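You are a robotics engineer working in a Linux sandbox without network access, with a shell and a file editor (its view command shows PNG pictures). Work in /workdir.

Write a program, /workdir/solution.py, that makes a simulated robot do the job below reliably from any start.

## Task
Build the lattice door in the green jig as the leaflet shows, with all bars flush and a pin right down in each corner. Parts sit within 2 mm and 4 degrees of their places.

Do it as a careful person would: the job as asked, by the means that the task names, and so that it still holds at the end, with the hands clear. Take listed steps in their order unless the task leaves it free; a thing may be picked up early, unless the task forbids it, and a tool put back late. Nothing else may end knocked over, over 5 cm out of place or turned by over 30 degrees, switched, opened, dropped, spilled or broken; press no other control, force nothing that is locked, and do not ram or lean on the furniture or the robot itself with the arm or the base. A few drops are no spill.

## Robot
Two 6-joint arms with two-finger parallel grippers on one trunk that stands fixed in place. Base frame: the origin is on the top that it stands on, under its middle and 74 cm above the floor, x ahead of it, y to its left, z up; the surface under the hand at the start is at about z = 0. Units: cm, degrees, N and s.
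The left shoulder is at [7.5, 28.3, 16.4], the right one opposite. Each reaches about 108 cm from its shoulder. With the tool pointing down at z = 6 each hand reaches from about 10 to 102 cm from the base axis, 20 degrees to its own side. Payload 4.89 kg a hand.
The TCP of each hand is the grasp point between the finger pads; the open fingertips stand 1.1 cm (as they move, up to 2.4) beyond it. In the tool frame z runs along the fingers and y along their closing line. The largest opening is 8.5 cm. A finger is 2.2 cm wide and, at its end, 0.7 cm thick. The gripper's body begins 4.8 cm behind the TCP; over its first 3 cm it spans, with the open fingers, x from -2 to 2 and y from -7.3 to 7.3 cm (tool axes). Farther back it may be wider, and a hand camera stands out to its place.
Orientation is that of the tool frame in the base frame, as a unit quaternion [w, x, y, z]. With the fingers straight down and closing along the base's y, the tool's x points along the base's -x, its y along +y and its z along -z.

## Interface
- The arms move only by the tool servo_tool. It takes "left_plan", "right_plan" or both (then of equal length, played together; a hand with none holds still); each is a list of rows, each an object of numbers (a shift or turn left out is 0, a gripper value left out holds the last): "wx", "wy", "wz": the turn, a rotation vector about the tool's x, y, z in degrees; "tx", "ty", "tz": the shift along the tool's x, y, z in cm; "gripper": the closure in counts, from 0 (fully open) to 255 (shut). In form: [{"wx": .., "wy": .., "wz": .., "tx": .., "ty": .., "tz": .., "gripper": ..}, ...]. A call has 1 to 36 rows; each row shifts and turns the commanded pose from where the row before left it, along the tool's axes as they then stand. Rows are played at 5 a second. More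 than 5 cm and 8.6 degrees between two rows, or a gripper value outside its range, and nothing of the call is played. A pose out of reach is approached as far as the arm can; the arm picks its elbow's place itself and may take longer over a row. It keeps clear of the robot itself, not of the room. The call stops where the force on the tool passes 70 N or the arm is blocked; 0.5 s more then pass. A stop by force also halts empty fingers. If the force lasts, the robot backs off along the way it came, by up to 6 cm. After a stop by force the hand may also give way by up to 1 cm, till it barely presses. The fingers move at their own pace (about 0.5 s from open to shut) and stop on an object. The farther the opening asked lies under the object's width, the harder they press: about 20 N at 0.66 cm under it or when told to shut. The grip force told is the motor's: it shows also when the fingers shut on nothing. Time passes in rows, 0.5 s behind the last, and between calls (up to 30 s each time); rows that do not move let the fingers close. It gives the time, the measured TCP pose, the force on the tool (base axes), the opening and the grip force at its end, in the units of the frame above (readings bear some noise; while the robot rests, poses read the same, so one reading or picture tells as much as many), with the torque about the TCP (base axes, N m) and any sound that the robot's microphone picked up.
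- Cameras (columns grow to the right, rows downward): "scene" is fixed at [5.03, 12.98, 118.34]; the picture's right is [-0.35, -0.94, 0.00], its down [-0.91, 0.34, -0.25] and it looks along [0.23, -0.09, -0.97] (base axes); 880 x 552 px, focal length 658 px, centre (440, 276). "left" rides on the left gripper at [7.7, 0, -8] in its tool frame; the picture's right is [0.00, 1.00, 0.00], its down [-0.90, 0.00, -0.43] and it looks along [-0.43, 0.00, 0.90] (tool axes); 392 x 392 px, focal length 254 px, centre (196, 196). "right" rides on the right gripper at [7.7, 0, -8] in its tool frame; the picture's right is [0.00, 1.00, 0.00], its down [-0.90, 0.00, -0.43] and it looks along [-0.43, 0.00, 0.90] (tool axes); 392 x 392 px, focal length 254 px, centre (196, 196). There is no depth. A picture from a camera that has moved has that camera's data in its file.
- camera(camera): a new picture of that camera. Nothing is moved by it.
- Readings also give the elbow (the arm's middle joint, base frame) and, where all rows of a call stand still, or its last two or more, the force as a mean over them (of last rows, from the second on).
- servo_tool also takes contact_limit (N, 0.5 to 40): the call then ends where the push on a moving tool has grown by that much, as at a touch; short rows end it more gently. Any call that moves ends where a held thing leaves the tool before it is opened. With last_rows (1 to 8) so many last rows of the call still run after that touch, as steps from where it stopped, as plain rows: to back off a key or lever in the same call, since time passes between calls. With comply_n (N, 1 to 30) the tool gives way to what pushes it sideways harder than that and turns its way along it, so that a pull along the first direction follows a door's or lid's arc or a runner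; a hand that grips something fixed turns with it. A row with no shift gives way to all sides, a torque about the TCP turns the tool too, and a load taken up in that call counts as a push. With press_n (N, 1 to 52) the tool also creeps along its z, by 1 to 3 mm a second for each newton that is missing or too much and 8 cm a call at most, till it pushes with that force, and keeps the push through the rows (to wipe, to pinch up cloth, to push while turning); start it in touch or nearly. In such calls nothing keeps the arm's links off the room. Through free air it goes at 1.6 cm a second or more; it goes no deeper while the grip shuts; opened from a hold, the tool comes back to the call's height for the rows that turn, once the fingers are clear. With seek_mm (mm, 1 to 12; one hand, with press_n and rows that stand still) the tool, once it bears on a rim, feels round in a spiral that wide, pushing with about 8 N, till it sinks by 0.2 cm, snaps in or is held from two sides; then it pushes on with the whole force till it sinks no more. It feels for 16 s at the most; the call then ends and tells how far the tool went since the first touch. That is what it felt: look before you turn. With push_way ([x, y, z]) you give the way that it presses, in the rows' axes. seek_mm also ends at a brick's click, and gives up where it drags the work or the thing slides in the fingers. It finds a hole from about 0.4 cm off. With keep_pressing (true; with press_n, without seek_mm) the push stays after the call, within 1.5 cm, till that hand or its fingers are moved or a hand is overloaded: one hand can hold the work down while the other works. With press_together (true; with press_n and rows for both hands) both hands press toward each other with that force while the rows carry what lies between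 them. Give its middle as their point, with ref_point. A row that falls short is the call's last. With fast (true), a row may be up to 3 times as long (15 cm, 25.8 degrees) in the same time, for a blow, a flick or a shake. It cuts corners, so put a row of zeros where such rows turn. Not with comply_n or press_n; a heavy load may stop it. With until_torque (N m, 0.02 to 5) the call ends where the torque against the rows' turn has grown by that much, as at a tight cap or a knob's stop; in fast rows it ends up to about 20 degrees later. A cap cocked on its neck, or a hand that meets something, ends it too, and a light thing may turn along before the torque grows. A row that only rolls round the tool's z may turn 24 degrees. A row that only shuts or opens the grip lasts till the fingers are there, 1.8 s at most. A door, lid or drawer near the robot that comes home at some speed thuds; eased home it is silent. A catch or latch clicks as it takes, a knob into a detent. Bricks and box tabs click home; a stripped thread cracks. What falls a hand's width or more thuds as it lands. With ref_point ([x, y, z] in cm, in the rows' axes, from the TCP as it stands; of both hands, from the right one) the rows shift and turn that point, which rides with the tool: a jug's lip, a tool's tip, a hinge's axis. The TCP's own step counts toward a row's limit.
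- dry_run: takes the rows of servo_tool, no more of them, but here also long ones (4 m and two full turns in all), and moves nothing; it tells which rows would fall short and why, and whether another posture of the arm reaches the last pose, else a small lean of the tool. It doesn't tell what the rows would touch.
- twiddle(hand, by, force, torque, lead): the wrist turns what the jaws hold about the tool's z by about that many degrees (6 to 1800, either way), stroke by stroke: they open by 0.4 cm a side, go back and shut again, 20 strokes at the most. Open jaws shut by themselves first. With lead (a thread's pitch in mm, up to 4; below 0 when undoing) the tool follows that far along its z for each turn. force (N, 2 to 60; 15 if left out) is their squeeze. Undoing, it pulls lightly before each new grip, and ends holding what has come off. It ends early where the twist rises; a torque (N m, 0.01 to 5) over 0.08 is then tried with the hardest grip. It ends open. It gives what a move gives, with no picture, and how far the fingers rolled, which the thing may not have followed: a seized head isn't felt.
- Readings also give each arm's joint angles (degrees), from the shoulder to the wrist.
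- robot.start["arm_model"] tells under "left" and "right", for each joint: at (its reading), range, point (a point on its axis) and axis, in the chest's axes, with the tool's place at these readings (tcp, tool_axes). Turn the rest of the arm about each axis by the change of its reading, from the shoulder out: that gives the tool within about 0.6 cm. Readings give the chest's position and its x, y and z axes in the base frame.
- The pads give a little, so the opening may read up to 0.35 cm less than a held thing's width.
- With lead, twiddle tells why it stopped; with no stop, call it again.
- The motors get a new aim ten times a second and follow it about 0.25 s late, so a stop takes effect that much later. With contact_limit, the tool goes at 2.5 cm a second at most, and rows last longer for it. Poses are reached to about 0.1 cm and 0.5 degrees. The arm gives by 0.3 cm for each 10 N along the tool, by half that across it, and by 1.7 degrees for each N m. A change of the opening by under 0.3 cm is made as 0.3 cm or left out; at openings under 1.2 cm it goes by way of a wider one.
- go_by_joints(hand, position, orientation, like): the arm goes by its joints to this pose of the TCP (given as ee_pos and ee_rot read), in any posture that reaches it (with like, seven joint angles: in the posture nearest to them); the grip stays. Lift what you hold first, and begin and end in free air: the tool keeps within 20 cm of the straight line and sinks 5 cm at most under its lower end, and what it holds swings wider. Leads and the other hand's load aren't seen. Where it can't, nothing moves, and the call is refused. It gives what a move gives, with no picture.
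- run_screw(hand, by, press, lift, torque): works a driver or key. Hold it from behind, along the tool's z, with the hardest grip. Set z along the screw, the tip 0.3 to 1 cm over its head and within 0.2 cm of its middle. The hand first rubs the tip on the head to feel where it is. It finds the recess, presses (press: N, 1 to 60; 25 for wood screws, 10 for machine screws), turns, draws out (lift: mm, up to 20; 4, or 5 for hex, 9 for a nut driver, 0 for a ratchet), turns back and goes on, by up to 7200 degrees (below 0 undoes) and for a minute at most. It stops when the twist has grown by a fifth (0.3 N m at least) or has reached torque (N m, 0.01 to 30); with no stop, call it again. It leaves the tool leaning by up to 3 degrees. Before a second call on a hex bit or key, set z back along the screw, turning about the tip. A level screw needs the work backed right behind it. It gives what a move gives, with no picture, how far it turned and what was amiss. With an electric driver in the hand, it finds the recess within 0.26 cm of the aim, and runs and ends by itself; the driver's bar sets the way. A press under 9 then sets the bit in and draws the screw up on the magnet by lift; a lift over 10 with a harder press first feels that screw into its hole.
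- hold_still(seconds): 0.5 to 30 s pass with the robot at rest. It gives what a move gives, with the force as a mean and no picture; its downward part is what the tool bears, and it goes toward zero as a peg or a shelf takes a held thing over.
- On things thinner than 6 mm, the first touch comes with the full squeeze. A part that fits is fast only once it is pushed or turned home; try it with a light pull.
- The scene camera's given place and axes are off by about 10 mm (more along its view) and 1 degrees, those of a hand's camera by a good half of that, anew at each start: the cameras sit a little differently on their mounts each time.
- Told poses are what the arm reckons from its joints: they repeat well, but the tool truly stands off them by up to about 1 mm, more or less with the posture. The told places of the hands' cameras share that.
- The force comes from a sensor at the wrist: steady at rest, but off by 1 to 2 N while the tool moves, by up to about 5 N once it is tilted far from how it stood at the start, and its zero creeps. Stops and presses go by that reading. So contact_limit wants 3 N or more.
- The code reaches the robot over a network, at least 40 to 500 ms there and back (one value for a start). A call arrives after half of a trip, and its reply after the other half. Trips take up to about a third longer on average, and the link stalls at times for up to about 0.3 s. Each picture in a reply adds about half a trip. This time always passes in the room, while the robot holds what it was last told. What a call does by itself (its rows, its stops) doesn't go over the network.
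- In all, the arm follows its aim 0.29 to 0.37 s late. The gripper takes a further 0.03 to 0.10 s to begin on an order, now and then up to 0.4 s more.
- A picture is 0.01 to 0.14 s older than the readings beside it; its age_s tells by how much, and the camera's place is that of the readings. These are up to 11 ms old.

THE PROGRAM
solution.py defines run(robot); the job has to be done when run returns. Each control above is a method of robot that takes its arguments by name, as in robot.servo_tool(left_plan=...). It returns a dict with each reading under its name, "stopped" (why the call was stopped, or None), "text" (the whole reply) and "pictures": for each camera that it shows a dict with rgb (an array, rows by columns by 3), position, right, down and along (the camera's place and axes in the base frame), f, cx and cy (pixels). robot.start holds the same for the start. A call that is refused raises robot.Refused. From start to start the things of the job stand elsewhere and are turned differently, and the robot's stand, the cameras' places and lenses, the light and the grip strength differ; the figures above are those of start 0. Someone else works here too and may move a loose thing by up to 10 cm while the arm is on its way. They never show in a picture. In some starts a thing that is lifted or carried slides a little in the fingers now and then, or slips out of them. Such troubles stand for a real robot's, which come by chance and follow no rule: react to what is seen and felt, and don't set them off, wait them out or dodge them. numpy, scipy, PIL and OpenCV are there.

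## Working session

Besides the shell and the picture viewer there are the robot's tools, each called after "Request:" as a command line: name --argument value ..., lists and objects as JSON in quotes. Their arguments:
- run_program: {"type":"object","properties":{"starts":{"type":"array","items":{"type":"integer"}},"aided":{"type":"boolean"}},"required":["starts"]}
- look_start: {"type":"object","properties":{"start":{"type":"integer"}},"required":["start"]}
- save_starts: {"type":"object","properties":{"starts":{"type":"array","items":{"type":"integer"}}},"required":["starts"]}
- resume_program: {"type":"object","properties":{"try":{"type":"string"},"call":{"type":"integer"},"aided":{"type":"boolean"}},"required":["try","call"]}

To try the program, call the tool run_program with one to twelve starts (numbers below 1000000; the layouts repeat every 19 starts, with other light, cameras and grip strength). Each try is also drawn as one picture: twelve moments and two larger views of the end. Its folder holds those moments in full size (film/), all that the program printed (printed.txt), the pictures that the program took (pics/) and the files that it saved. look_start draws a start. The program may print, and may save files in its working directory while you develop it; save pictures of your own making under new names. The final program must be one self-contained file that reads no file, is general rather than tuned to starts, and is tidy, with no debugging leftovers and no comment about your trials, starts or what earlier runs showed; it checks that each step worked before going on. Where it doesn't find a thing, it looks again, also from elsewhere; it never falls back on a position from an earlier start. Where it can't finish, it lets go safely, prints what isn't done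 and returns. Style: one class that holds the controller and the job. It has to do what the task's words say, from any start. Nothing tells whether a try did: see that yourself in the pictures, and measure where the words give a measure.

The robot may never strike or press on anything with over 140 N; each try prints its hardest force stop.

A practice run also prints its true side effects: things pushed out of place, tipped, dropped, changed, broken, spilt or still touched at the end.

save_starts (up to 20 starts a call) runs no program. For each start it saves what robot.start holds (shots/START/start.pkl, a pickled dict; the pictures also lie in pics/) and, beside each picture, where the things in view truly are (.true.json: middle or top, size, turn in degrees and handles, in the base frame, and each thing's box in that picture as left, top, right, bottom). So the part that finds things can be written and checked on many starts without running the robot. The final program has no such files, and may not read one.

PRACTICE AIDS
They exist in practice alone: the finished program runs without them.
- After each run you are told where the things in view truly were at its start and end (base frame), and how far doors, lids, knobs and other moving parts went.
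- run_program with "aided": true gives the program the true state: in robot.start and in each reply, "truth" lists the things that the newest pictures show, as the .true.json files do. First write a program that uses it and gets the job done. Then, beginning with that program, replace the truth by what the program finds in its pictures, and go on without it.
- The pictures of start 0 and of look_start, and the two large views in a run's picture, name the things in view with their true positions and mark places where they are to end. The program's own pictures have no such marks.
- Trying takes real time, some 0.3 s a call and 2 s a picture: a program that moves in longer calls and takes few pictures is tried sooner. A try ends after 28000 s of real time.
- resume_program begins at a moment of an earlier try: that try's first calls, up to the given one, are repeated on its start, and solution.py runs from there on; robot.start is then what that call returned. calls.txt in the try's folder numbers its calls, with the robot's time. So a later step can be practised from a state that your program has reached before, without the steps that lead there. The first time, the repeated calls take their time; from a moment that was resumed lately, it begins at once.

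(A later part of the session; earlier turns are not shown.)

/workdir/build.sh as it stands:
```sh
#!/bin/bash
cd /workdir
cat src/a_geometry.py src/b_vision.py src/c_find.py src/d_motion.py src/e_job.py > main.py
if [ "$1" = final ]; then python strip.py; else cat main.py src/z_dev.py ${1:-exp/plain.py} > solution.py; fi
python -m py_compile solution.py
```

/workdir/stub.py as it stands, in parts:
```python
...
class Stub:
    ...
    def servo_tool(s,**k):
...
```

```bash
cd /workdir && sed -n 1,330p src/e_job.py
```

```text
# ---------------------------------------------------------------- the job

PARKING = {'left': frame(51, 33, 58) @ DOWN, 'right': frame(51, -33, 58) @ DOWN}
SURVEY = {'left': [(46, 30), (28, 14), (30, 38), (40, 58)],
          'right': [(48, -50), (28, -56), (24, -36), (16, -18), (20, 2), (46, 12), (46, -20)]}
CLOSE_SURVEY = [(46, 8), (48, 32), (48, 56), (30, 62), (14, 62), (28, 42), (30, 12), (18, 26), (8, 12)]
TRAVEL_HEIGHT = 5.4
FINGER_PLAY = 0.7
CREEP = 0.3
PLATE_TOP, FRAME_TOP = 1.2, 3.0


class LatticeDoor:
    """The controller of both arms and the job of building the door."""

    def __init__(self, robot):
        self.robot = robot
        self.tool, self.opening = {}, {}
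        self.take_in(robot.start)
        self.mount = dict.fromkeys(BASES, CAMERA_MOUNT)
        self.cast, self.jig, self.table = {}, {}, {}
        self.leaflet = frame(48, 0)
        self.hand = 'right'
        self.load = None
        self.surveys, self.leads, self.taken, self.built = [], {}, [], []

    def note(self, *words):
        print('   ', *words)

    # ------------------------------------------------------------ moving

    def take_in(self, reply):
        for hand in BASES:
            w, x, y, z = reply[f'{hand}_ee_rot']
            self.tool[hand] = rigid(reply[f'{hand}_ee_pos'], Rotation.from_quat((x, y, z, w)).as_matrix())
            self.opening[hand] = reply[f'{hand}_grip_width']
        return reply

    @property
    def here(self):
        return self.tool[self.hand]

    def play(self, rows, **options):
        """Plays rows with the working hand, in several calls if need be. Returns the last reply."""
        for begin in range(0, len(rows), 36):
            reply = self.take_in(self.robot.servo_tool(**{f'{self.hand}_plan': rows[begin:begin + 36]}, **options))
            if reply['stopped']:
                break
        return reply

    def path(self, poses, stride=4.0):
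        """The tool poses, one for each row, from the first pose straight through the others."""
        return list(path_through([unwound(self.hand, pose) for pose in poses], stride))

    def is_at(self, goal, within=0.5):
        error = step_between(self.here, goal)
        return norm(error[:3]) < within and norm(error[3:]) < 4 * within

    def move(self, goal, stride):
        self.play(rows_for(self.here, self.path([self.here, goal], stride)))

    def approach(self, near, goal, force):
        """Goes to a pose near the goal and creeps on to the goal, unless something is touched."""
        tools = self.path([self.here, near], 2) + self.path([near, goal], CREEP)
        self.play(rows_for(self.here, tools), contact_limit=force)

    def height_at(self, tool):
        """How high the lowest point of the hand and its load is at a tool pose."""
        return lowest(tool[None], balls_of(self.opening[self.hand], self.load))[0]

    def travel_height(self):
        """The height that clears the work. A held bar is given room to tip in the fingers."""
        return TRAVEL_HEIGHT + (0.2 * self.load.shape.half[0] if self.load else 0)

    def can_follow(self, tools, opening):
        """Whether the arm can follow these tool poses. Where that is in doubt, the robot is asked."""
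        if slack(self.hand, np.array(tools), opening).min() > 5:
            return True
        rows = rows_for(self.here, tools[::-1 - len(tools) // 36][::-1])
        if self.load is None:
            rows[0].update(grip(opening))
        return 'fall short' not in self.robot.dry_run(**{f'{self.hand}_plan': rows})['text']

    def lift_by(self, rise):
        """The tool poses of a lift: straight up, or back along the fingers where the robot is in the way."""
        here = self.here
        back = here @ frame(z=-rise / max(-here[2, 2], 0.5))
        for poses in ([raised(here, rise)], [raised(here, 2), raised(back, 2)], [back]):
            tools = self.path([here, *poses], 2.2)
            if self.can_follow(tools, self.opening[self.hand]):
                return tools
        return self.path([here, here @ frame(z=-3)], 2.2)

    def way_to(self, goal, opening, then=()):
        """The tool poses of a lift clear of the work and those of a way from there to the goal, after
        which the arm can go on through further poses; or None."""
        rise = min(self.travel_height(), self.height_at(goal)) - self.height_at(self.here)
        lift = self.lift_by(rise) if rise > 0.3 else []
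        widest = max(opening, self.opening[self.hand])
        for caution in (0, 0.1, 2):
            way = list(route(self.hand, [self.here, *lift][-1], goal, caution,
                             lambda tools: room(self.hand, tools, widest, self.load, self.leaflet)))
            if self.can_follow([*lift, *way, *then], opening):
                return lift, way
        return None

    def travel(self, goal, opening=None):
        """Goes to the goal round whatever is in the way, setting the opening if one is given.
        Tells whether the hand arrived."""
        found = self.way_to(goal, self.opening[self.hand] if opening is None else opening)
        if found is None:
            return False
        lift, way = found
        rows = rows_for(self.here, lift + way)
        if opening is not None:
            rows[len(lift)].update(grip(opening))
        self.play(rows)
        return self.is_at(goal)

    def handiest(self, tools):
        """The index of the tool pose that is easiest to go to."""
        costs = awkwardness(self.hand, tools, self.opening[self.hand], self.leaflet)
        return np.argmin(costs + np.abs(twist_of(self.hand, tools) - twist_of(self.hand, self.here)) / 100)

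    def park(self):
        """Takes the working hand high up, out of the other's way."""
        for _ in range(3):
            if self.travel(PARKING[self.hand], WIDE_OPEN):
                return
            self.move(self.here @ frame(z=-5), 2)
        raise RuntimeError(f'the {self.hand} hand could not be taken out of the way')

    def work_with(self, hand):
        """Makes this hand the working one, with the other parked."""
        if hand != self.hand:
            self.park()
            self.hand = hand

    def press(self, rows, force):
        return self.play(rows, press_n=force, push_way=(-self.here[2, :3]).tolist())

    def touch(self, place, force):
        """Presses the shut fingertips on a place from above. Returns the height at which they rest."""
        turn = self.here[:3, :3]
        corner = turn @ (FINGER_HALF_WIDTH * np.clip(-10 * turn[2, 0], -1, 1), 0, tip_length(0))
        goal = rigid(place + (0, 0, 0.25) - corner, turn)
        self.approach(rigid((*goal[:2, 3], self.here[2, 3]), turn), goal, force)
        for _ in range(4):
            before = self.here[2, 3]
            reply = self.press([{}] * 5, force)
            if reply[f'{self.hand}_force'][2] > 0.4 * force or before - self.here[2, 3] < 0.05:
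                break
        return self.here[2, 3] + corner[2]

    # ------------------------------------------------------------ looking

    def shoot(self):
        """A new picture of the hand's camera. Its axes tell the tool's more finely than the readings."""
        hand = self.hand
        picture = self.robot.camera(camera=hand)['pictures'][hand]
        axes = Rotation.from_matrix(np.transpose([picture[name] for name in ('right', 'down', 'along')]))
        self.tool[hand] = tool = rigid(self.here[:3, 3], axes.as_matrix() @ CAMERA_MOUNT[:3, :3].T)
        rgb = np.asarray(picture['rgb'], np.float32)
        if hand not in self.cast:
            self.cast[hand] = colour_cast(rgb)
        shot = Record(hand=hand, tool=tool, camera=tool @ self.mount[hand], opening=self.opening[hand],
                      f=picture['f'], centre=np.array([picture['cx'], picture['cy']]) - 0.5,
                      layers=colour_layers(rgb, self.cast[hand]))
        shot.free = shot.clear = free_view(shot, 3 if hand in self.jig else 16)
        return shot

    def look(self, target, distance, yaw=None, pitch=10, unlike=None):
        """Takes a picture of the target from the easy pose that is most like the one asked."""
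        if yaw is None:
            yaw = wrist_of(self.hand, frame(*target))[1]
        choices = np.array(list(product(range(-165, 181, 15), (0, 12, -12, 24, 36, 48), (0, 5, 10))))
        tools = np.array([view_pose(target, distance + c[2], yaw + c[0], pitch + c[1]) for c in choices])
        costs = np.abs(choices) @ (1 / 40, 1 / 12, 1 / 4) + awkwardness(self.hand, tools, WIDE_OPEN, self.leaflet)
        costs += 5 * np.maximum(TRAVEL_HEIGHT - lowest(tools, hand_balls(WIDE_OPEN)), 0)
        if unlike is not None:
            apart = norm((tools @ CAMERA_MOUNT)[:, :3, 2] - unlike.camera[:3, 2], axis=1)
            costs += 30 * np.maximum(0.6 - apart, 0)
        for tool in tools[np.argsort(costs)[[0, 6, 25, 80]]]:
            if self.travel(tool, WIDE_OPEN):
                break
        return self.shoot()

    def locate_jig(self, turn):
        """The jig's rough pose, or None, and the pictures that were taken to find it."""
        shots = []
        for x, y in ((36, 0), (36, 18), (36, -18), (46, 0), (26, 0)):
            shots.append(self.look((x, y, 0), 48, turn, 15))
            rough = find_jig(shots)
            if rough is not None:
                break
        return rough, shots

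    def calibrate(self):
        """Measures the jig, the camera's true place on the hand, and at what height the hand feels the table."""
        hand = self.hand
        for turn in (0, 15, -15):
            rough, shots = self.locate_jig(turn)
            if rough is None:
                continue
            self.leaflet = frame(rough[0, 3] + 17, rough[1, 3])
            shots.append(self.look(rough[:3, 3], 34, turn - 50, 15))
            for u, v, yaw in ((-1, 1, -80), (-1, -1, -25), (1, -1, 25), (1, 1, 80)):
                shots.append(self.look(placed(rough, (12.5 * u, 8.5 * v, PLATE_TOP)), 19, turn + yaw, 5))
            jig = fit(shots, JIG, rough, (3, 3, 0.001, 0.03, 0.03, 3), coarse_to_fine(JIG, 24), mount_spread=(1,) * 6)
            self.note(hand, step_between(np.eye(4), jig), score_of(shots, JIG, jig),
                      step_between(shots[0].tool @ CAMERA_MOUNT, shots[0].camera))
            if score_of(shots, JIG, jig) > 0.6 and self.travel(frame(*jig[:2, 3], 4.8, yaw=60) @ DOWN, 0):
                self.table[hand] = self.touch(placed(jig, (0, 0, PLATE_TOP)), 6) - PLATE_TOP
                self.note('table', self.table[hand])
                if abs(self.table[hand]) < 0.5:
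                    self.jig[hand], self.mount[hand] = jig, inv(shots[0].tool) @ shots[0].camera
                    self.surveys += shots[:-4]
                    return
        raise RuntimeError('the jig could not be measured')

    def survey(self):
        """Looks over the working hand's side of the table."""
        self.surveys += [self.look((x, y, 0), 38, pitch=20) for x, y in SURVEY[self.hand]]
        leaflet = find_leaflet(self.surveys, self.jig[self.hand])
        self.leaflet = self.leaflet if leaflet is None else leaflet
        self.note('leaflet', None if leaflet is None else step_between(np.eye(4), leaflet))

    def survey_again(self, turn):
        """Forgets all leads and looks over the whole table from nearer, with the hands turned."""
        self.surveys, self.leads, self.taken = [], {}, []
        for hand in (self.hand, OTHER[self.hand]):
            self.work_with(hand)
            for x, y in CLOSE_SURVEY:
                spot = (x, y * SIDES[hand], 0)
                self.surveys.append(self.look(spot, 29, wrist_of(hand, frame(*spot))[1] + turn))

    def known(self):
        """The jig and what is built in it."""
        jig = self.jig[self.hand]
        return [(JIG, jig)] + [(shape, jig @ place) for shape, place in self.built]

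    def leads_in(self, shots, shape, middle, radius):
        """Rough poses of loose parts of this shape round a place, with scores, the likeliest first."""
        seated_pins = [pose for kind, pose in self.known() if kind is PIN]
        found = find_parts(shots, shape, middle, radius)
        self.note('leads', [(round(float(a), 2), *p[:2, 3].round(1).tolist(), round(yaw_of(p))) for a, p in found])
        return [(score, pose) for score, pose in found
                if score > 0.25 and gap_to_leaflet(self.leaflet, pose[:3, 3]) > 0 and gap_to_stand(pose[:3, 3]) > 1
                and all(mismatch(PIN, pose, pin) > 2 for pin in seated_pins)]

    def next_lead(self, shape, turns):
        """The rough pose of a part that has not been tried, or None. If need be, the table
        is surveyed again, which uses up one of the turns."""
        while True:
            if shape.name not in self.leads:
                shots = singled_out(self.surveys, shape, self.known() + self.taken)
                found = self.leads_in(shots, shape, (35, 0), 68)
                self.leads[shape.name] = [pose for score, pose in found if score > 0.4 * found[0][0]]
            if self.leads[shape.name]:
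                return self.leads[shape.name].pop(0)
            if not turns:
                return None
            self.survey_again(turns.pop())

    def search_near(self, shape, spot):
        """Looks round a place for a part that has gone astray, and makes it the next lead."""
        spot = np.array([*spot[:2], 1])
        heading = wrist_of(self.hand, frame(*spot))[1]
        shots = [self.look(spot, 34, heading + turn, 8) for turn in (-60, 60)]
        found = [self.leads_in(singled_out([shot], shape, self.known()), shape, spot[:2], 24) for shot in shots]
        old = self.leads.setdefault(shape.name, [])
        new = []
        for _, pose in sorted(sum(found, []), key=lambda pair: norm(pair[1][:2, 3] - spot[:2]) / 60 - pair[0]):
            if all(mismatch(shape, pose, other) > 2.5 for other in old + new):
                new.append(pose)
        old[:0] = new[:2]

    def sight(self, shape, lead, distance, yaw, pitch):
        """Takes a picture of a lead. Returns it with the rough poses of the parts that it may be."""
        shots = singled_out([self.look(lead[:3, 3], distance, yaw, pitch)], shape, self.known())
        found = self.leads_in(shots, shape, lead[:2, 3], 12)
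        found.sort(key=lambda pair: mismatch(shape, pair[1], lead) / 25 - pair[0])
        return shots, [pose for _, pose in found[:2]] or [lead]

    def loose_score(self, shots, shape, pose):
        """How well the pictures show a part at a pose; 0 for one that is built in or would lie inside the jig."""
        known = self.known()
        if (any(kind is shape and norm(place[:3, 3] - pose[:3, 3]) < 0.7 for kind, place in known)
                or inside(placed(pose, spine_of(shape)), known[:1]).any()):
            return 0
        self.note('seen', step_between(np.eye(4), pose), round(score_of(shots, shape, pose, known), 2))
        return score_of(shots, shape, pose, known)

    def examine_bar(self, shape, lead):
        """Measures a bar at or near a lead; of several, the topmost. Returns its pose and the pictures, or None."""
        heading, known = wrist_of(self.hand, lead)[1], self.known()
        yaw = heading + wrapped(2 * (yaw_of(lead) - heading)) / 2
        shots, roughs = self.sight(shape, lead, shape.half[0] + 12, yaw, 20)
        pose = resting_bar(shots, shape, roughs[0], known)
        if self.loose_score(shots, shape, pose) > 0.72:
            return pose, shots
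        shots += singled_out([self.look(roughs[0][:3, 3], shape.half[0] + 14, yaw + 90, 0, shots[0])], shape, known)
        choices = [(0.1, resting_bar(shots, shape, pose, known))]
        for rough in roughs:
            pose = propped_bar(shots, shape, rough, known)
            choices.append((max(pose[2, 3] - 1.5 * shape.half[2], 0) / 4, pose))
        scored = [(bonus + score, pose) for bonus, pose in choices
                  if (score := self.loose_score(shots, shape, pose)) > 0.52]
        return (max(scored, key=lambda pair: pair[0])[1], shots) if scored else None

    def examine_pin(self, lead):
        """Measures a pin at or near a lead. Returns its pose and the pictures, or None."""
        heading, known = wrist_of(self.hand, lead)[1], self.known()
        first, roughs = self.sight(PIN, lead, 20, heading + 40, 0)
        for rough in roughs:
            shots = first + singled_out([self.look(rough[:3, 3], 18, heading - 40, 0, first[0])], PIN, known)
            pose = resting_pin(shots, rough, known)
            if pose is not None and self.loose_score(shots, PIN, pose) > 0.55:
                return pose, shots
        return None

    # ------------------------------------------------------------ taking a part

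    def choose_grasp(self, shape, pose, shots, place, failed):
        """The easiest grasp, in the part's frame, that is clear of other things and serves its place; or None.
        A part that may sit in something has to come straight up."""
        grasps, costs, widths = grasps_of(shape)
        tools, rise = pose @ grasps, 2 * (pose[2, 3] > 1.8)
```

```bash
cd /workdir && sed -n 330,620p src/e_job.py; grep -n "STOPPED" runs/023_start1090/log.txt | cut -c1-400
```

```text
        tools, rise = pose @ grasps, 2 * (pose[2, 3] > 1.8)
        costs += np.abs(wrapped(twist_of(self.hand, tools) - twist_of(self.hand, self.here))) / 200
        for width in np.unique(widths):
            these, opening = widths == width, width + FINGER_PLAY
            costs[these] += np.max([awkwardness(self.hand, raised(tools[these], height), opening, self.leaflet)
                                    for height in (0, rise)], axis=0)
            these &= costs < 100
            if these.any():
                costs[these] += obstruction(tools[these], opening, shots, self.known())
        for tool in failed:
            costs += 8 * (norm(tools[:, :3] - tool[:3], axis=(1, 2)) < 2.5)
        best = np.argsort(costs)[:60]
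        at_place = np.min([awkwardness(self.hand, end @ grasps[best], 3, self.leaflet)
                           for end in equal_places(shape, place)], axis=0)
        costs[best] += at_place.clip(0, 12) * [can_seat(shape, grasp) for grasp in grasps[best]]
        for _ in range(10):
            choice = min(best, key=costs.item)
            tool = tools[choice]
            if costs[choice] > 40:
                break
            if self.way_to(standoff(tool), widths[choice] + FINGER_PLAY, (tool, raised(tool, rise))):
                self.note('grasp', costs[choice], step_between(DOWN, grasps[choice]))
                return grasps[choice]
            costs += 2 * (norm(tools[:, :3] - tool[:3], axis=(1, 2)) < 1)
            costs[choice] = np.inf
        self.note('no grasp', np.sort(costs)[:4])
        return None

    def close_on(self, tool, width):
        """Goes in to a grasp and shuts the fingers. Tells whether they hold something of this width."""
        start = self.here
        self.approach(tool @ frame(z=-2.2), tool, 6)
        if self.is_at(tool):
            self.note('at grasp', step_between(tool, self.here))
            self.play([grip(0)])
            if abs(self.opening[self.hand] - width) < 0.3:
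                return True
            self.play([grip(max(width, self.opening[self.hand]) + FINGER_PLAY)])
        self.move(start, 2)
        return False

    def pick(self, shape, pose, shots, grasp):
        """Takes the part, after a last look at it. Tells whether it is in the hand."""
        width, known = width_in(shape, grasp), self.known()
        if not self.travel(standoff(pose @ grasp), width + FINGER_PLAY):
            return False
        shot = self.shoot()
        spread = (0.1, 0.1, 0.03, 0.3, 0.3, 0.01) if shape is PIN else (0.2, 0.2, 0.02, 0.1, 0.1, 0.5)
        pose = fit([*shots, shot], shape, pose, spread, coarse_to_fine(shape, 0), known)
        self.note('late look', score_of([shot], shape, pose, known, unseen=1))
        if score_of([shot], shape, pose, known, unseen=1) < 0.35 or not self.close_on(pose @ grasp, width):
            return False
        error = step_between(pose @ grasp, self.here) * (1, 0, 1, 0, 1, 0)
        self.load = Record(shape=shape, held=inv(grasp @ pose_of(error)))
        self.taken.append((shape, pose))
        return True

    def fetch(self, shape, lead, place):
        """Takes the part at or near a lead with the hand that suits it. Tells whether it is in the hand."""
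        hands = sorted(BASES, key=lambda hand: norm(lead[:2, 3] - BASES[hand]) + 30 * (hand != self.hand))
        failed = []
        while hands and len(failed) < 4:
            self.work_with(hands[0])
            seen = self.examine_pin(lead) if shape is PIN else self.examine_bar(shape, lead)
            if seen is None:
                return False
            lead, shots = seen
            grasp = self.choose_grasp(shape, lead, shots, self.jig[self.hand] @ place, failed)
            if grasp is None:
                hands.pop(0)
            elif self.pick(shape, lead, shots, grasp):
                return True
            else:
                failed.append(lead @ grasp)
        return False

    # ------------------------------------------------------------ holding a part

    def holds(self):
        """Whether the part is still in the hand. A lost one is forgotten."""
        if self.load and self.opening[self.hand] < width_in(self.load.shape, inv(self.load.held)) - 0.35:
            self.load = None
        return self.load is not None

    def measure_load(self):
        """Measures how the part sits in the fingers. Tells whether that is about as it was thought to."""
        shot, shape = self.shoot(), self.load.shape
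        if shape is PIN:
            return True
        guess = shot.tool @ self.load.held
        pose = held_bar(shot, shape, guess)
        turned = fit_any_face([shot], shape, pose, (0.05, 0.05, 0.05, 0.1, 0.1, 0.1), 0)
        self.note('in hand', step_between(guess, pose), round(score_of([shot], shape, pose, unseen=1), 2),
                  step_between(pose, turned)[3:].round(), round(merit_of([shot], shape, turned) - merit_of([shot], shape, pose), 2))
        if (merit_of([shot], shape, turned) > merit_of([shot], shape, pose) + 0.3
                and abs(width_in(shape, inv(turned) @ shot.tool) - shot.opening) < 0.35):
            pose = turned
        self.load.held = inv(shot.tool) @ pose
        change = step_between(guess, pose)
        return norm(change[:3]) < 0.5 and norm(change[3:]) < 3

    def carry(self, ends):
        """Brings the held part over the handiest of these poses. Returns that one, or None if it did not get there."""
        tools = ends @ inv(self.load.held)
        choice = self.handiest(tools)
        arrived = self.travel(raised(tools[choice], self.travel_height() - self.height_at(tools[choice])))
        return ends[choice] if self.holds() and arrived else None

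    def hand_over(self):
        """Passes the held bar to the other hand, which takes it by a neighbouring face."""
        giver, taker, load = self.hand, OTHER[self.hand], self.load
        grasps, costs, widths = grasps_of(load.shape)
        own = inv(load.held)
        square = np.abs(grasps[:, 1:3, 2] @ unit(own[1:3, 2])) < 0.3
        apart = np.abs(grasps[:, 0, 3] - own[0, 3]) - 2.4 * abs(own[0, 2]) > 4.5
        choices = np.flatnonzero(square & apart & (np.abs(grasps[:, 0, 2]) < 0.1))
        poses = np.array([meeting_pose(giver, own, grasp) for grasp in grasps[choices]])
        costs = (costs[choices] + awkwardness(giver, poses @ own, 3, self.leaflet)
                 + awkwardness(taker, poses @ grasps[choices], 3, self.leaflet))
        grasp, width = grasps[choices][costs.argmin()], widths[choices][costs.argmin()]
        self.note('hand over', costs.min(), step_between(DOWN, own), step_between(DOWN, grasp))
        if not (self.travel(poses[costs.argmin()] @ own) and self.holds() and self.measure_load()):
            return
        pose = self.here @ load.held
        self.hand, self.load = taker, None
        passed = self.travel(standoff(pose @ grasp, 5), width + 2) and self.close_on(pose @ grasp, width)
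        if passed:
            load.held, self.hand = inv(self.here) @ pose, giver
            self.play([grip(self.opening[giver] + 2)])
            self.move(self.here @ frame(z=-6), 2)
        self.work_with(taker if passed else giver)
        self.load = load

    def let_go(self):
        """Opens the fingers and draws them off the part."""
        load, self.load = self.load, None
        top = placed(self.here @ load.held, corners_of(np.outer(load.shape.half, (-1, 1))))[:, 2].max()
        rise = top + 0.6 - lowest(self.here[None], hand_balls(0)[:4])[0]
        lift = rows_for(self.here, self.path([self.here, raised(self.here, rise)], 1.2))
        self.play([grip(self.opening[self.hand] + FINGER_PLAY), *lift])

    def set_down(self):
        """Lays the held part down gently in the middle of the jig, a lattice bar across the frame,
        and makes it the next lead. Tells whether it was still in the hand for that."""
        shape = self.load.shape
        if shape is PIN:
            ends = [frame(yaw=yaw, pitch=pitch) @ frame(yaw=spin)
                    for yaw, pitch, spin in product(range(0, 360, 30), (0, 90, 180), (0, 180))]
        else:
            ends = [frame(yaw=yaw + 90 * (shape.colour == 'wood'), roll=roll)
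                    for yaw, roll in product((0, 180), (0, 90, 180, 270))]
        self.carry(self.jig[self.hand] @ np.array(ends))
        if not self.holds():
            return False
        floor = raised(self.here, -self.height_at(self.here))
        self.approach(raised(floor, min(FRAME_TOP + 1.5, self.height_at(self.here))), floor, 4)
        self.leads.setdefault(shape.name, []).insert(0, self.here @ self.load.held)
        self.let_go()
        return True

    # ------------------------------------------------------------ seating a part

    def insert(self, end):
        """Lowers the held part into its place, feeling round where it catches. Returns how far it stays short."""
        shape, held = self.load.shape, self.load.held
        goal = end @ inv(held)
        spare = max(0, FRAME_TOP + 0.15 - lowest(goal[None], hand_balls(0))[0]) if shape is PIN else 0
        entry = FRAME_TOP - (end[2, 3] - shape.half[2])
        self.approach(raised(goal, entry + 0.5), raised(goal, spare - 0.1), 7)
        self.note('down', step_between(end, self.here @ held), spare)
        for radius in (0.12, 0.2, 0.3):
            short = self.here[2, 3] - goal[2, 3]
            if not spare + (0.5 if shape is PIN else 0.12) < short < entry + 0.6 or not self.holds():
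                break
            if shape is PIN:
                self.play([{}] * 4, press_n=10, seek_mm=3 + 10 * radius, push_way=(-self.here[2, :3]).tolist())
            else:
                self.press(rows_for(goal, [end @ offset @ inv(held) for offset in wiggle(radius, 2 * radius, 2)]), 7)
            self.note('wiggled', step_between(end, self.here @ held))
        return self.here[2, 3] - goal[2, 3] - spare

    def is_flush(self, shape, target):
        """Presses on the part from above, and tells whether its top is as low as it has to be.
        A short bar is pressed between two long ones."""
        along = np.copysign(1.9, placed(inv(target), self.here[:3, 3])[0]) if shape is SHORT_BAR else 0
        top = placed(target, (along, 0, shape.half[2]))
        self.play([grip(0)])
        height = self.touch(top, 10) - self.table[self.hand] - top[2]
        self.note('top', height)
        return abs(height) < 0.14

    def shows_in_place(self, shots, shape, target):
        """Whether the pictures show a part in its place."""
        others = [(kind, pose) for kind, pose in self.known() if not np.allclose(pose, target)]
        pose = fit(shots, shape, target, (0.05, 0.05, 0.1, 0.3, 0.5, 0.2), coarse_to_fine(shape, 0), others)
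        self.note('in place', shape.name, step_between(target, pose), round(score_of(shots, shape, pose, others, unseen=1), 2))
        return score_of(shots, shape, pose, others, unseen=1) > 0.5

    def lies_in_place(self, shape, place):
        """Whether a part is in its place, by a close look and a touch."""
        target = self.jig[self.hand] @ place
        if not self.shows_in_place([self.look(target[:3, 3], shape.half.max() + 14, pitch=20)], shape, target):
            return False
        tools = np.array([frame(*target[:2, 3], TRAVEL_HEIGHT + tip_length(0), yaw_of(target) + turn) @ DOWN
                          for turn in range(0, 360, 30 if shape is PIN else 180)])
        return self.travel(tools[self.handiest(tools)], 0) and self.is_flush(shape, target)

    def seat(self, shape, place):
        """Puts the held part into its place. Tells whether it is there; if not, it is the next lead."""
        tries = 0
        for _ in range(9):
            target, grasp = self.jig[self.hand] @ place, inv(self.load.held)
            if shape is not PIN and not by_its_top(grasp):
                self.hand_over()
            elif not can_seat(shape, grasp) or tries == 3:
                break
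            elif (end := self.carry(equal_places(shape, target))) is not None and self.measure_load():
                tries += 1
                if self.insert(end) < 0.7 and self.holds():
                    self.let_go()
                    if self.is_flush(shape, target):
                        return True
            if not self.holds():
                break
        if self.holds() and self.set_down():
            return False
        spot = self.here[:3, 3]
        if self.lies_in_place(shape, place):
            return True
        self.search_near(shape, spot)
        return False

    # ------------------------------------------------------------ the whole job

    def prepare(self):
        """Parks both hands, then has each get to know the jig and its side of the table."""
        plans = {f'{hand}_plan': rows_for(self.tool[hand], wound(np.linspace(
            unwound(hand, self.tool[hand]), unwound(hand, PARKING[hand]), 21)[1:])) for hand in BASES}
        self.take_in(self.robot.servo_tool(**plans))
        for hand in ('right', 'left'):
            self.work_with(hand)
            self.calibrate()
            self.survey()

    def install(self, shape, place):
        """Finds a part of this shape and seats it in its place in the jig."""
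        turns = [-45, 45]
        for _ in range(24):
            lead = self.next_lead(shape, turns)
            if lead is None:
                break
            if self.fetch(shape, lead, place) and self.seat(shape, place):
                self.built.append((shape, place))
                return
        raise RuntimeError(f'no {shape.name} could be found and seated')

    def inspect(self):
        """Looks over the finished door, and puts back any part that has left its place."""
        jig = self.jig[self.hand]
        shots = [self.look(placed(jig, (x, 0, FRAME_TOP)), 24, yaw, 15) for x, yaw in ((-7, -35), (7, 35))]
        for shape, place in STEPS:
            if not self.shows_in_place(shots, shape, jig @ place) and not self.lies_in_place(shape, place):
                self.built = [step for step in self.built if step[1] is not place]
                self.install(shape, place)

    def run(self):
        """Builds the door. If that fails, lays down what is held and tells what is not done."""
        try:
            self.prepare()
            for shape, place in STEPS:
                self.install(shape, place)
            self.inspect()
            self.park()
            print('The door is built.')
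        except (RuntimeError, self.robot.Refused) as problem:
            missing = [shape.name for shape, place in STEPS if all(place is not done for _, done in self.built)]
            print(f'Stopped: {problem}. Not in place: {", ".join(missing) or "nothing"}.')
            with suppress(RuntimeError, self.robot.Refused):
                if self.holds():
                    self.set_down()
                self.park()


def run(robot):
    LatticeDoor(robot).run()
82:  #68 l[12] {'contact_limit': 7} t=108 p=[21.34, 15.06, 4.65] F=[-0.5, 0.2, -0.1] T=[-0.06, -0.04, 0.03] w=2.61/44.5 STOPPED stopped in row 12 (left hand): the force on the tool passed its limit at 70 N (the reading 
144:  #106 r[17] {'contact_limit': 4} t=190 p=[29.97, 16.78, 3.84] F=[-1.0, -0.2, 1.0] T=[0.06, -0.12, 0.24] w=2.61/44.3 STOPPED stopped in row 16 (right hand): the force on the tool changed by as much as was asked; the 
184:  #131 r[11] {'contact_limit': 7} t=255 p=[30.06, 28.6, 4.61] F=[-0.3, 0.6, 1.0] T=[0.03, -0.03, 0.01] w=2.61/45.0 STOPPED stopped in row 11 (right hand): the force on the tool changed by as much as was asked; the 
257:  #181 r[10] {'contact_limit': 7} t=341 p=[22.14, 0.82, 5.66] F=[0.5, -0.1, 0.6] T=[0.01, 0.07, 0.0] w=0.81/44.7 STOPPED stopped in row 10 (right hand): the force on the tool changed by as much as was asked; the 
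333:  #231 l[10] {'contact_limit': 7} t=434 p=[30.06, 12.57, 5.45] F=[0.0, 0.4, 0.7] T=[-0.12, 0.03, 0.03] w=1.19/44.6 STOPPED stopped in row 8 (left hand): the force on the tool changed by as much as was asked; the c 
361:  #249 l[9] {'contact_limit': 7} t=466 p=[33.88, 15.06, 4.99] F=[-0.2, -0.3, 1.5] T=[-0.2, 0.02, -0.01] w=1.19/44.1 STOPPED stopped in row 9 (left hand): the force on the tool changed by as much as was asked; the c 
387:  #264 l[10] {'contact_limit': 7} t=503 p=[26.21, 15.01, 4.36] F=[0.1, 0.7, 1.2] T=[-0.15, 0.06, 0.02] w=1.19/44.9 STOPPED stopped in row 10 (left hand): the force on the tool changed by as much as was asked; the  
410:  #277 l[9] {'contact_limit': 7} t=531 p=[31.91, 10.6, 4.89] F=[0.1, 0.2, 1.4] T=[-0.06, 0.0, 0.0] w=1.19/45.2 STOPPED stopped in row 9 (left hand): the force on the tool changed by as much as was asked; the c 
```

```bash
cd /workdir && grep -n "passed its limit" runs/023_start1090/log.txt | cut -c1-900; cat runs/023_start1090/printed.txt | tail -20 | cut -c1-300; grep -l "passed its limit" runs/*/log.txt
```

```text
82:  #68 l[12] {'contact_limit': 7} t=108 p=[21.34, 15.06, 4.65] F=[-0.5, 0.2, -0.1] T=[-0.06, -0.04, 0.03] w=2.61/44.5 STOPPED stopped in row 12 (left hand): the force on the tool passed its limit at 70 N (the reading 
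built 15 ['  #333 r[22]  t=649 p=[50.89, -32.96, 57.67] F=[-0.5, 0.0, 0.1] T=[0.0, -0.07, 0.02] w=8.53/0.1  ', 'The door is built.', 'real 2408.6848096847534 calls 333']
runs/011_start11/log.txt
runs/011_start2/log.txt
runs/023_start1090/log.txt
```

```bash
cd /workdir && cat src/z_dev.py; ls runs/023_start1090 | head; sed -n 60,72p runs/023_start1090/calls.txt | cut -c1-400; grep -n "passed its limit" runs/011_start11/log.txt runs/011_start2/log.txt | cut -c1-300
```

```text
# ======== development harness
import pickle, json, os, time, traceback
np.set_printoptions(precision=3, suppress=True, linewidth=200)
SHAPES = {s.name: s for s in (JIG, STILE, RAIL, LONG_BAR, SHORT_BAR, PIN)}

class Pk(pickle.Pickler):
    def persistent_id(s, o):
        if isinstance(o, Record):
            for k, v in SHAPES.items():
                if o is v: return k
class Unpk(pickle.Unpickler):
    def persistent_load(s, k): return SHAPES[k]

class Spy:
    def __init__(s, robot):
        s.r = robot; s.start = robot.start; s.Refused = robot.Refused; s.n = 0; s.log = []; s.t0 = time.time()
    def __getattr__(s, name):
        def call(**k):
            s.n += 1
            try: r = getattr(s.r, name)(**k)
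            except Exception as e:
                print('  #%d %s REFUSED %s' % (s.n, name, e)); raise
            h = 'left' if 'left_plan' in k or k.get('hand') == 'left' or k.get('camera') == 'left' else 'right'
            ex = [a for a in r['text'].split('\n') if a and not a.startswith(('time_s', 'left_', 'right_', 'chest', 'left joints', 'right joints'))]
            opts = {a: b for a, b in k.items() if not a.endswith('_plan') and a != 'push_way'}
            if 'left_ee_pos' in r and name != 'dry_run':
                print('  #%d %s[%d] %s t=%.0f p=%s F=%s T=%s w=%s/%s %s %s' % (s.n, h[0], len(k.get(h + '_plan', [])), opts or '', r['time_s'], r[h + '_ee_pos'], r.get(h + '_mean force') or r[h + '_force'], r[h + '_ft_torque'], r[h + '_grip_width'], r[h + '_finger_force'], ('STOPPED ' + r['stopped'][:90]) if r['stopped'] else '', ' / '.join(a for a in ex if not a.startswith(('stopped in', 'stops so far')))[:200]))
            elif name == 'dry_run': print('  #%d dry %s' % (s.n, r['text'][:260].replace('\n', ' / ')))
            s.log.append((name, k, {a: b for a, b in r.items()}))
            return r
        return call

class Dev(LatticeDoor):
    shots = []; base = 0
    def shoot(s):
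        hand = s.hand; shot = super().shoot(); shot.n = s.robot.n
        pic = s.robot.log[-1][2]['pictures'][hand]
        s.shots.append(dict(n=shot.n, hand=hand, tool=shot.tool, camera=shot.camera, opening=shot.opening, f=shot.f, rgb=pic['rgb'], cast=s.cast[hand], truth=s.robot.log[-1][2].get('truth'), k=len(s.built), load=s.load and (s.load.shape.name, s.load.held)))
        shot.raw = pic['rgb']
        print('  #%d shot %d' % (shot.n, len(s.shots) - 1))
        return shot
    def prepare(s):
        super().prepare(); s.snapshot('prepared')
    def install(s, shape, place):
        super().install(shape, place); s.snapshot('done ' + shape.name)
    def snapshot(s, tag):
        st = {k: v for k, v in s.__dict__.items() if k not in ('robot',)}
        st['surveys'] = [Record(**{k: v for k, v in x.__dict__.items() if k not in ('layers', 'free', 'clear')}) for x in s.surveys]
        with open('state_%d.pkl' % (s.robot.n + s.base), 'wb') as f: Pk(f).dump(st)
        print('== %s at call %d (real %.0f s, cpu %.0f s)' % (tag, s.robot.n + s.base, time.time() - s.robot.t0, time.process_time()))
    def restore(s, path):
        s.__dict__.update(Unpk(open(path, 'rb')).load()); s.take_in(s.robot.start)
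        s.base = int(path.split('_')[-1][:-4])
        for x in s.surveys: x.layers = colour_layers(x.raw.astype(np.float32), s.cast[x.hand]); x.free = x.clear = free_view(x, 3)

def run(robot):
    import sys, io
    out = sys.stdout; log = open('log.txt', 'w'); sys.stdout = log
    spy = Spy(robot); job = Dev(spy)
    try:
        experiment(job)
    except Exception:
        print(traceback.format_exc())
    finally:
        pickle.dump(dict(shots=job.shots, built=[(a.name, b) for a, b in job.built], mount=job.mount, jig=job.jig, leaflet=job.leaflet), open('rec.pkl', 'wb'))
        print('real', time.time() - spy.t0, 'calls', spy.n)
        sys.stdout = out; log.close(); print('built', len(job.built), open('log.txt').read().strip().split('\n')[-3:])
calls.txt
film
film.png
log.txt
pics
printed.txt
rec.pkl
solution.py
state_122.pkl
state_136.pkl
60 88.0 s camera
61 91.6 s dry_run
62 93.0 s servo_tool
63 93.1 s camera
64 96.7 s servo_tool
65 98.3 s servo_tool
66 102.3 s servo_tool
67 102.4 s camera
68 108.0 s servo_tool
69 111.3 s servo_tool
70 112.9 s servo_tool
71 114.0 s servo_tool
72 115.2 s servo_tool
runs/011_start11/log.txt:70:  #60 l[5] {'contact_limit': 6} t=94 p=[28.56, 30.01, 2.98] F=[0.3, -0.1, 0.2] T=[0.04, 0.03, -0.01] w=3.36/0.1 STOPPED stopped in row 5 (left hand): the force on the tool passed its limit at 70 N (the readings 
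runs/011_start2/log.txt:375:  #250 l[1] {'contact_limit': 10} t=435 p=[26.1, 0.38, 5.89] F=[0.5, 0.7, 1.3] T=[-0.14, 0.04, 0.02] w=0.0/15.2 STOPPED stopped in row 1 (left hand): the force on the tool passed its limit at 70 N (the readings 
```

```bash
cd /workdir && cp solution.py /tmp/dev_solution.py && cat > solution.py <<'EOF'
def run(robot):
    print(robot.start['text'])
    z = robot.start['left_ee_pos'][2]
    for creep in (0.3, 0.3, 0.3, 0.2, 0.2, 0.2, 0.1, 0.1):
        r = robot.servo_tool(left_plan=[{'tz': -(5.1 - z)}])
        z = r['left_ee_pos'][2]
        n = round(1.2 / creep)
        r = robot.servo_tool(left_plan=[{'tz': (z - 3.88) / n}] * n, contact_limit=7)
        z = r['left_ee_pos'][2]
        print(creep, z, r['left_force'], r['stopped'], [l for l in r['text'].split('\n') if l.startswith('stops')])
EOF
```

```text
(no output)
```

Request:
resume_program --try "023_start1090" --call 68

```text
start 1090: the program ran to its end; ended at 133 s after 16 calls; force stops 1, the hardest at 70 N; side effects: lt stile1 is still touched; picture: runs/024_start1090/film.png
truly, at the start (base frame, cm): long frame stile middle [39.6, 37.8, 0.9], turned 3.0 degrees; short frame rail middle [5.4, -24.2, 0.9], turned 103.0 degrees; long frame stile middle [35.5, 43.7, 0.9], turned 4.0 degrees; short frame rail middle [35.5, -10.5, 0.9], turned -16.0 degrees; long lattice bar middle [32.0, 48.2, 0.6], turned 0.0 degrees; long lattice bar middle [24.4, 52.7, 0.6], turned 179.0 degrees; long lattice bar middle [27.6, 66.2, 0.6], turned -5.0 degrees; short lattice bar middle [40.4, -17.1, 0.6], turned -2.0 degrees; short lattice bar middle [32.4, -21.8, 0.6], turned 3.0 degrees; short lattice bar middle [44.0, -31.0, 0.6], turned 45.0 degrees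; short lattice bar middle [44.5, 22.0, 0.6], turned -83.0 degrees; corner pin middle [10.4, 5.1, 1.6], turned -132.0 degrees; corner pin middle [19.0, -14.2, 2.0], turned -90.0 degrees; corner pin middle [19.0, -17.8, 2.0], turned -90.0 degrees; corner pin middle [28.3, -25.5, 1.6], turned -78.0 degrees; leaflet middle [58.7, 8.3, 13.3], turned -89.0 degrees
truly, at the end (base frame, cm): long frame stile middle [39.6, 37.8, 0.9], turned 3.0 degrees; short frame rail middle [5.4, -24.2, 0.9], turned 103.0 degrees; long frame stile middle [21.3, 15.0, 2.1], turned 90.0 degrees; short frame rail middle [35.5, -10.5, 0.9], turned -16.0 degrees; long lattice bar middle [32.0, 48.2, 0.6], turned 0.0 degrees; long lattice bar middle [24.4, 52.7, 0.6], turned 179.0 degrees; long lattice bar middle [27.6, 66.2, 0.6], turned -5.0 degrees; short lattice bar middle [40.4, -17.1, 0.6], turned -2.0 degrees; short lattice bar middle [32.4, -21.8, 0.6], turned 3.0 degrees; short lattice bar middle [44.0, -31.0, 0.6], turned 45.0 degrees; short lattice bar middle [44.5, 22.0, 0.6], turned -83.0 degrees; leaflet middle [58.7, 8.3, 13.3], turned -89.0 degrees
time_s: 108.0
left_ee_pos: [21.35, 15.06, 4.66]
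left_ee_rot: [0.007, 0.708, -0.706, 0.006]
left_force: [-0.5, 0.2, -0.1]
left_ft_torque: [-0.06, -0.04, 0.03]
left_grip_width: 2.61
left_finger_force: 44.5
left_joint angles: [33.9, -11.5, 0.0, 149.8, 138.8, 89.1, 124.1]
left_elbow: [-1.4, 46.18, 58.02]
right_ee_pos: [51.01, -33.01, 58.01]
right_ee_rot: [-0.002, 0.001, 1.0, 0.0]
right_force: [-0.6, 0.2, 0.0]
right_ft_torque: [-0.01, -0.09, 0.01]
right_grip_width: 8.53
right_finger_force: 0.1
right_joint angles: [-5.7, 3.5, 0.0, 49.8, 53.1, 90.0, -5.6]
right_elbow: [8.6, -41.61, 58.81]
left joints allow a turn about the tool's z of: [300.0, -50.0]
chest position: [-0.02, -0.0, 16.39]
chest axes: [[1.0, 0.0, 0.0], [0.0, 1.0, 0.0], [0.0, 0.0, 1.0]]
stops so far: 1, the hardest at 70 N
stopped in row 12 (left hand): the force on the tool passed its limit at 70 N (the readings are from after the stop); the commanded pose is now the measured one
0.3 4.56 [-0.5, 0.4, 0.3] stopped in row 4 (left hand): the force on the tool changed by as much as was asked; the commanded pose now lies on the row's line, as far along as the tool got ['stops so far: 1, the hardest at 70 N']
0.3 4.01 [-1.3, -0.1, 3.1] None ['stops so far: 1, the hardest at 70 N']
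0.3 4.03 [-1.3, -0.3, 2.2] None ['stops so far: 1, the hardest at 70 N']
0.2 4.04 [-1.5, -0.1, 1.5] None ['stops so far: 1, the hardest at 70 N']
0.2 3.97 [-0.4, -0.2, 1.5] stopped in row 6 (left hand): the force on the tool changed by as much as was asked; the commanded pose now lies on the row's line, as far along as the tool got ['stops so far: 1, the hardest at 70 N']
0.2 4.0 [-0.8, -1.4, 3.4] None ['stops so far: 1, the hardest at 70 N']
0.1 4.01 [-1.2, -0.7, 2.7] None ['stops so far: 1, the hardest at 70 N']
0.1 3.99 [-0.7, -0.7, 3.5] None ['stops so far: 1, the hardest at 70 N']
```

```bash
cd /workdir && python - <<'EOF'
p='src/e_job.py'
s=open(p).read()
s=s.replace("CREEP = 0.3\n","CREEP = 0.2\n")
s=s.replace('''        """Looks over the working hand's side of the table."""
''','''        """Looks over the working hand's side of the table. As long as the leaflet
        has not been seen, the hands keep out of all the room beyond the jig."""
''')
open(p,'w').write(s)
EOF
./build.sh final && awk 'length>120' solution.py; grep -n "note\|print" solution.py; wc -l solution.py; python -m pyflakes solution.py 2>&1 | head; python - <<'EOF'
import ast,re
src=open('/workdir/solution.py').read()
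t=ast.parse(src)
names=set()
for n in ast.walk(t):
    if isinstance(n,(ast.FunctionDef,ast.ClassDef)): names.add(n.name)
for n in t.body:
    if isinstance(n,ast.Assign):
        for x in ast.walk(n.targets[0]):
            if isinstance(x,ast.Name): names.add(x.id)
    if isinstance(n,(ast.Import,ast.ImportFrom)):
        for a in n.names: names.add(a.asname or a.name)
print([n for n in names if len(re.findall(r'\b'+n+r'\b',src))<2])
EOF
grep -n "    if not\? .*:$" solution.py | wc -l; sed -n '/def calibrate/,/def survey_again/p' solution.py
```

```text
1525:            print('The door is built.')
1528:            print(f'Stopped: {problem}. Not in place: {", ".join(missing) or "nothing"}.')
1536 solution.py
python3.13: No module named pyflakes
['__init__']
9
    def calibrate(self):
        """Measures the jig, the camera's true place on the hand, and at what height the hand feels the table."""
        hand = self.hand
        for turn in (0, 15, -15):
            rough, shots = self.locate_jig(turn)
            if rough is None:
                continue
            self.leaflet = frame(rough[0, 3] + 17, rough[1, 3])
            shots.append(self.look(rough[:3, 3], 34, turn - 50, 15))
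            for u, v, yaw in ((-1, 1, -80), (-1, -1, -25), (1, -1, 25), (1, 1, 80)):
                shots.append(self.look(placed(rough, (12.5 * u, 8.5 * v, PLATE_TOP)), 19, turn + yaw, 5))
            jig = fit(shots, JIG, rough, (3, 3, 0.001, 0.03, 0.03, 3), coarse_to_fine(JIG, 24), mount_spread=(1,) * 6)
            if score_of(shots, JIG, jig) > 0.6 and self.travel(frame(*jig[:2, 3], 4.8, yaw=60) @ DOWN, 0):
                self.table[hand] = self.touch(placed(jig, (0, 0, PLATE_TOP)), 6) - PLATE_TOP
                if abs(self.table[hand]) < 0.5:
                    self.jig[hand], self.mount[hand] = jig, inv(shots[0].tool) @ shots[0].camera
                    self.surveys += shots[:-4]
                    return
        raise RuntimeError('the jig could not be measured')

    def survey(self):
        """Looks over the working hand's side of the table. As long as the leaflet
        has not been seen, the hands keep out of all the room beyond the jig."""
        self.surveys += [self.look((x, y, 0), 38, pitch=20) for x, y in SURVEY[self.hand]]
        leaflet = find_leaflet(self.surveys, self.jig[self.hand])
        self.leaflet = self.leaflet if leaflet is None else leaflet

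    def survey_again(self, turn):
```

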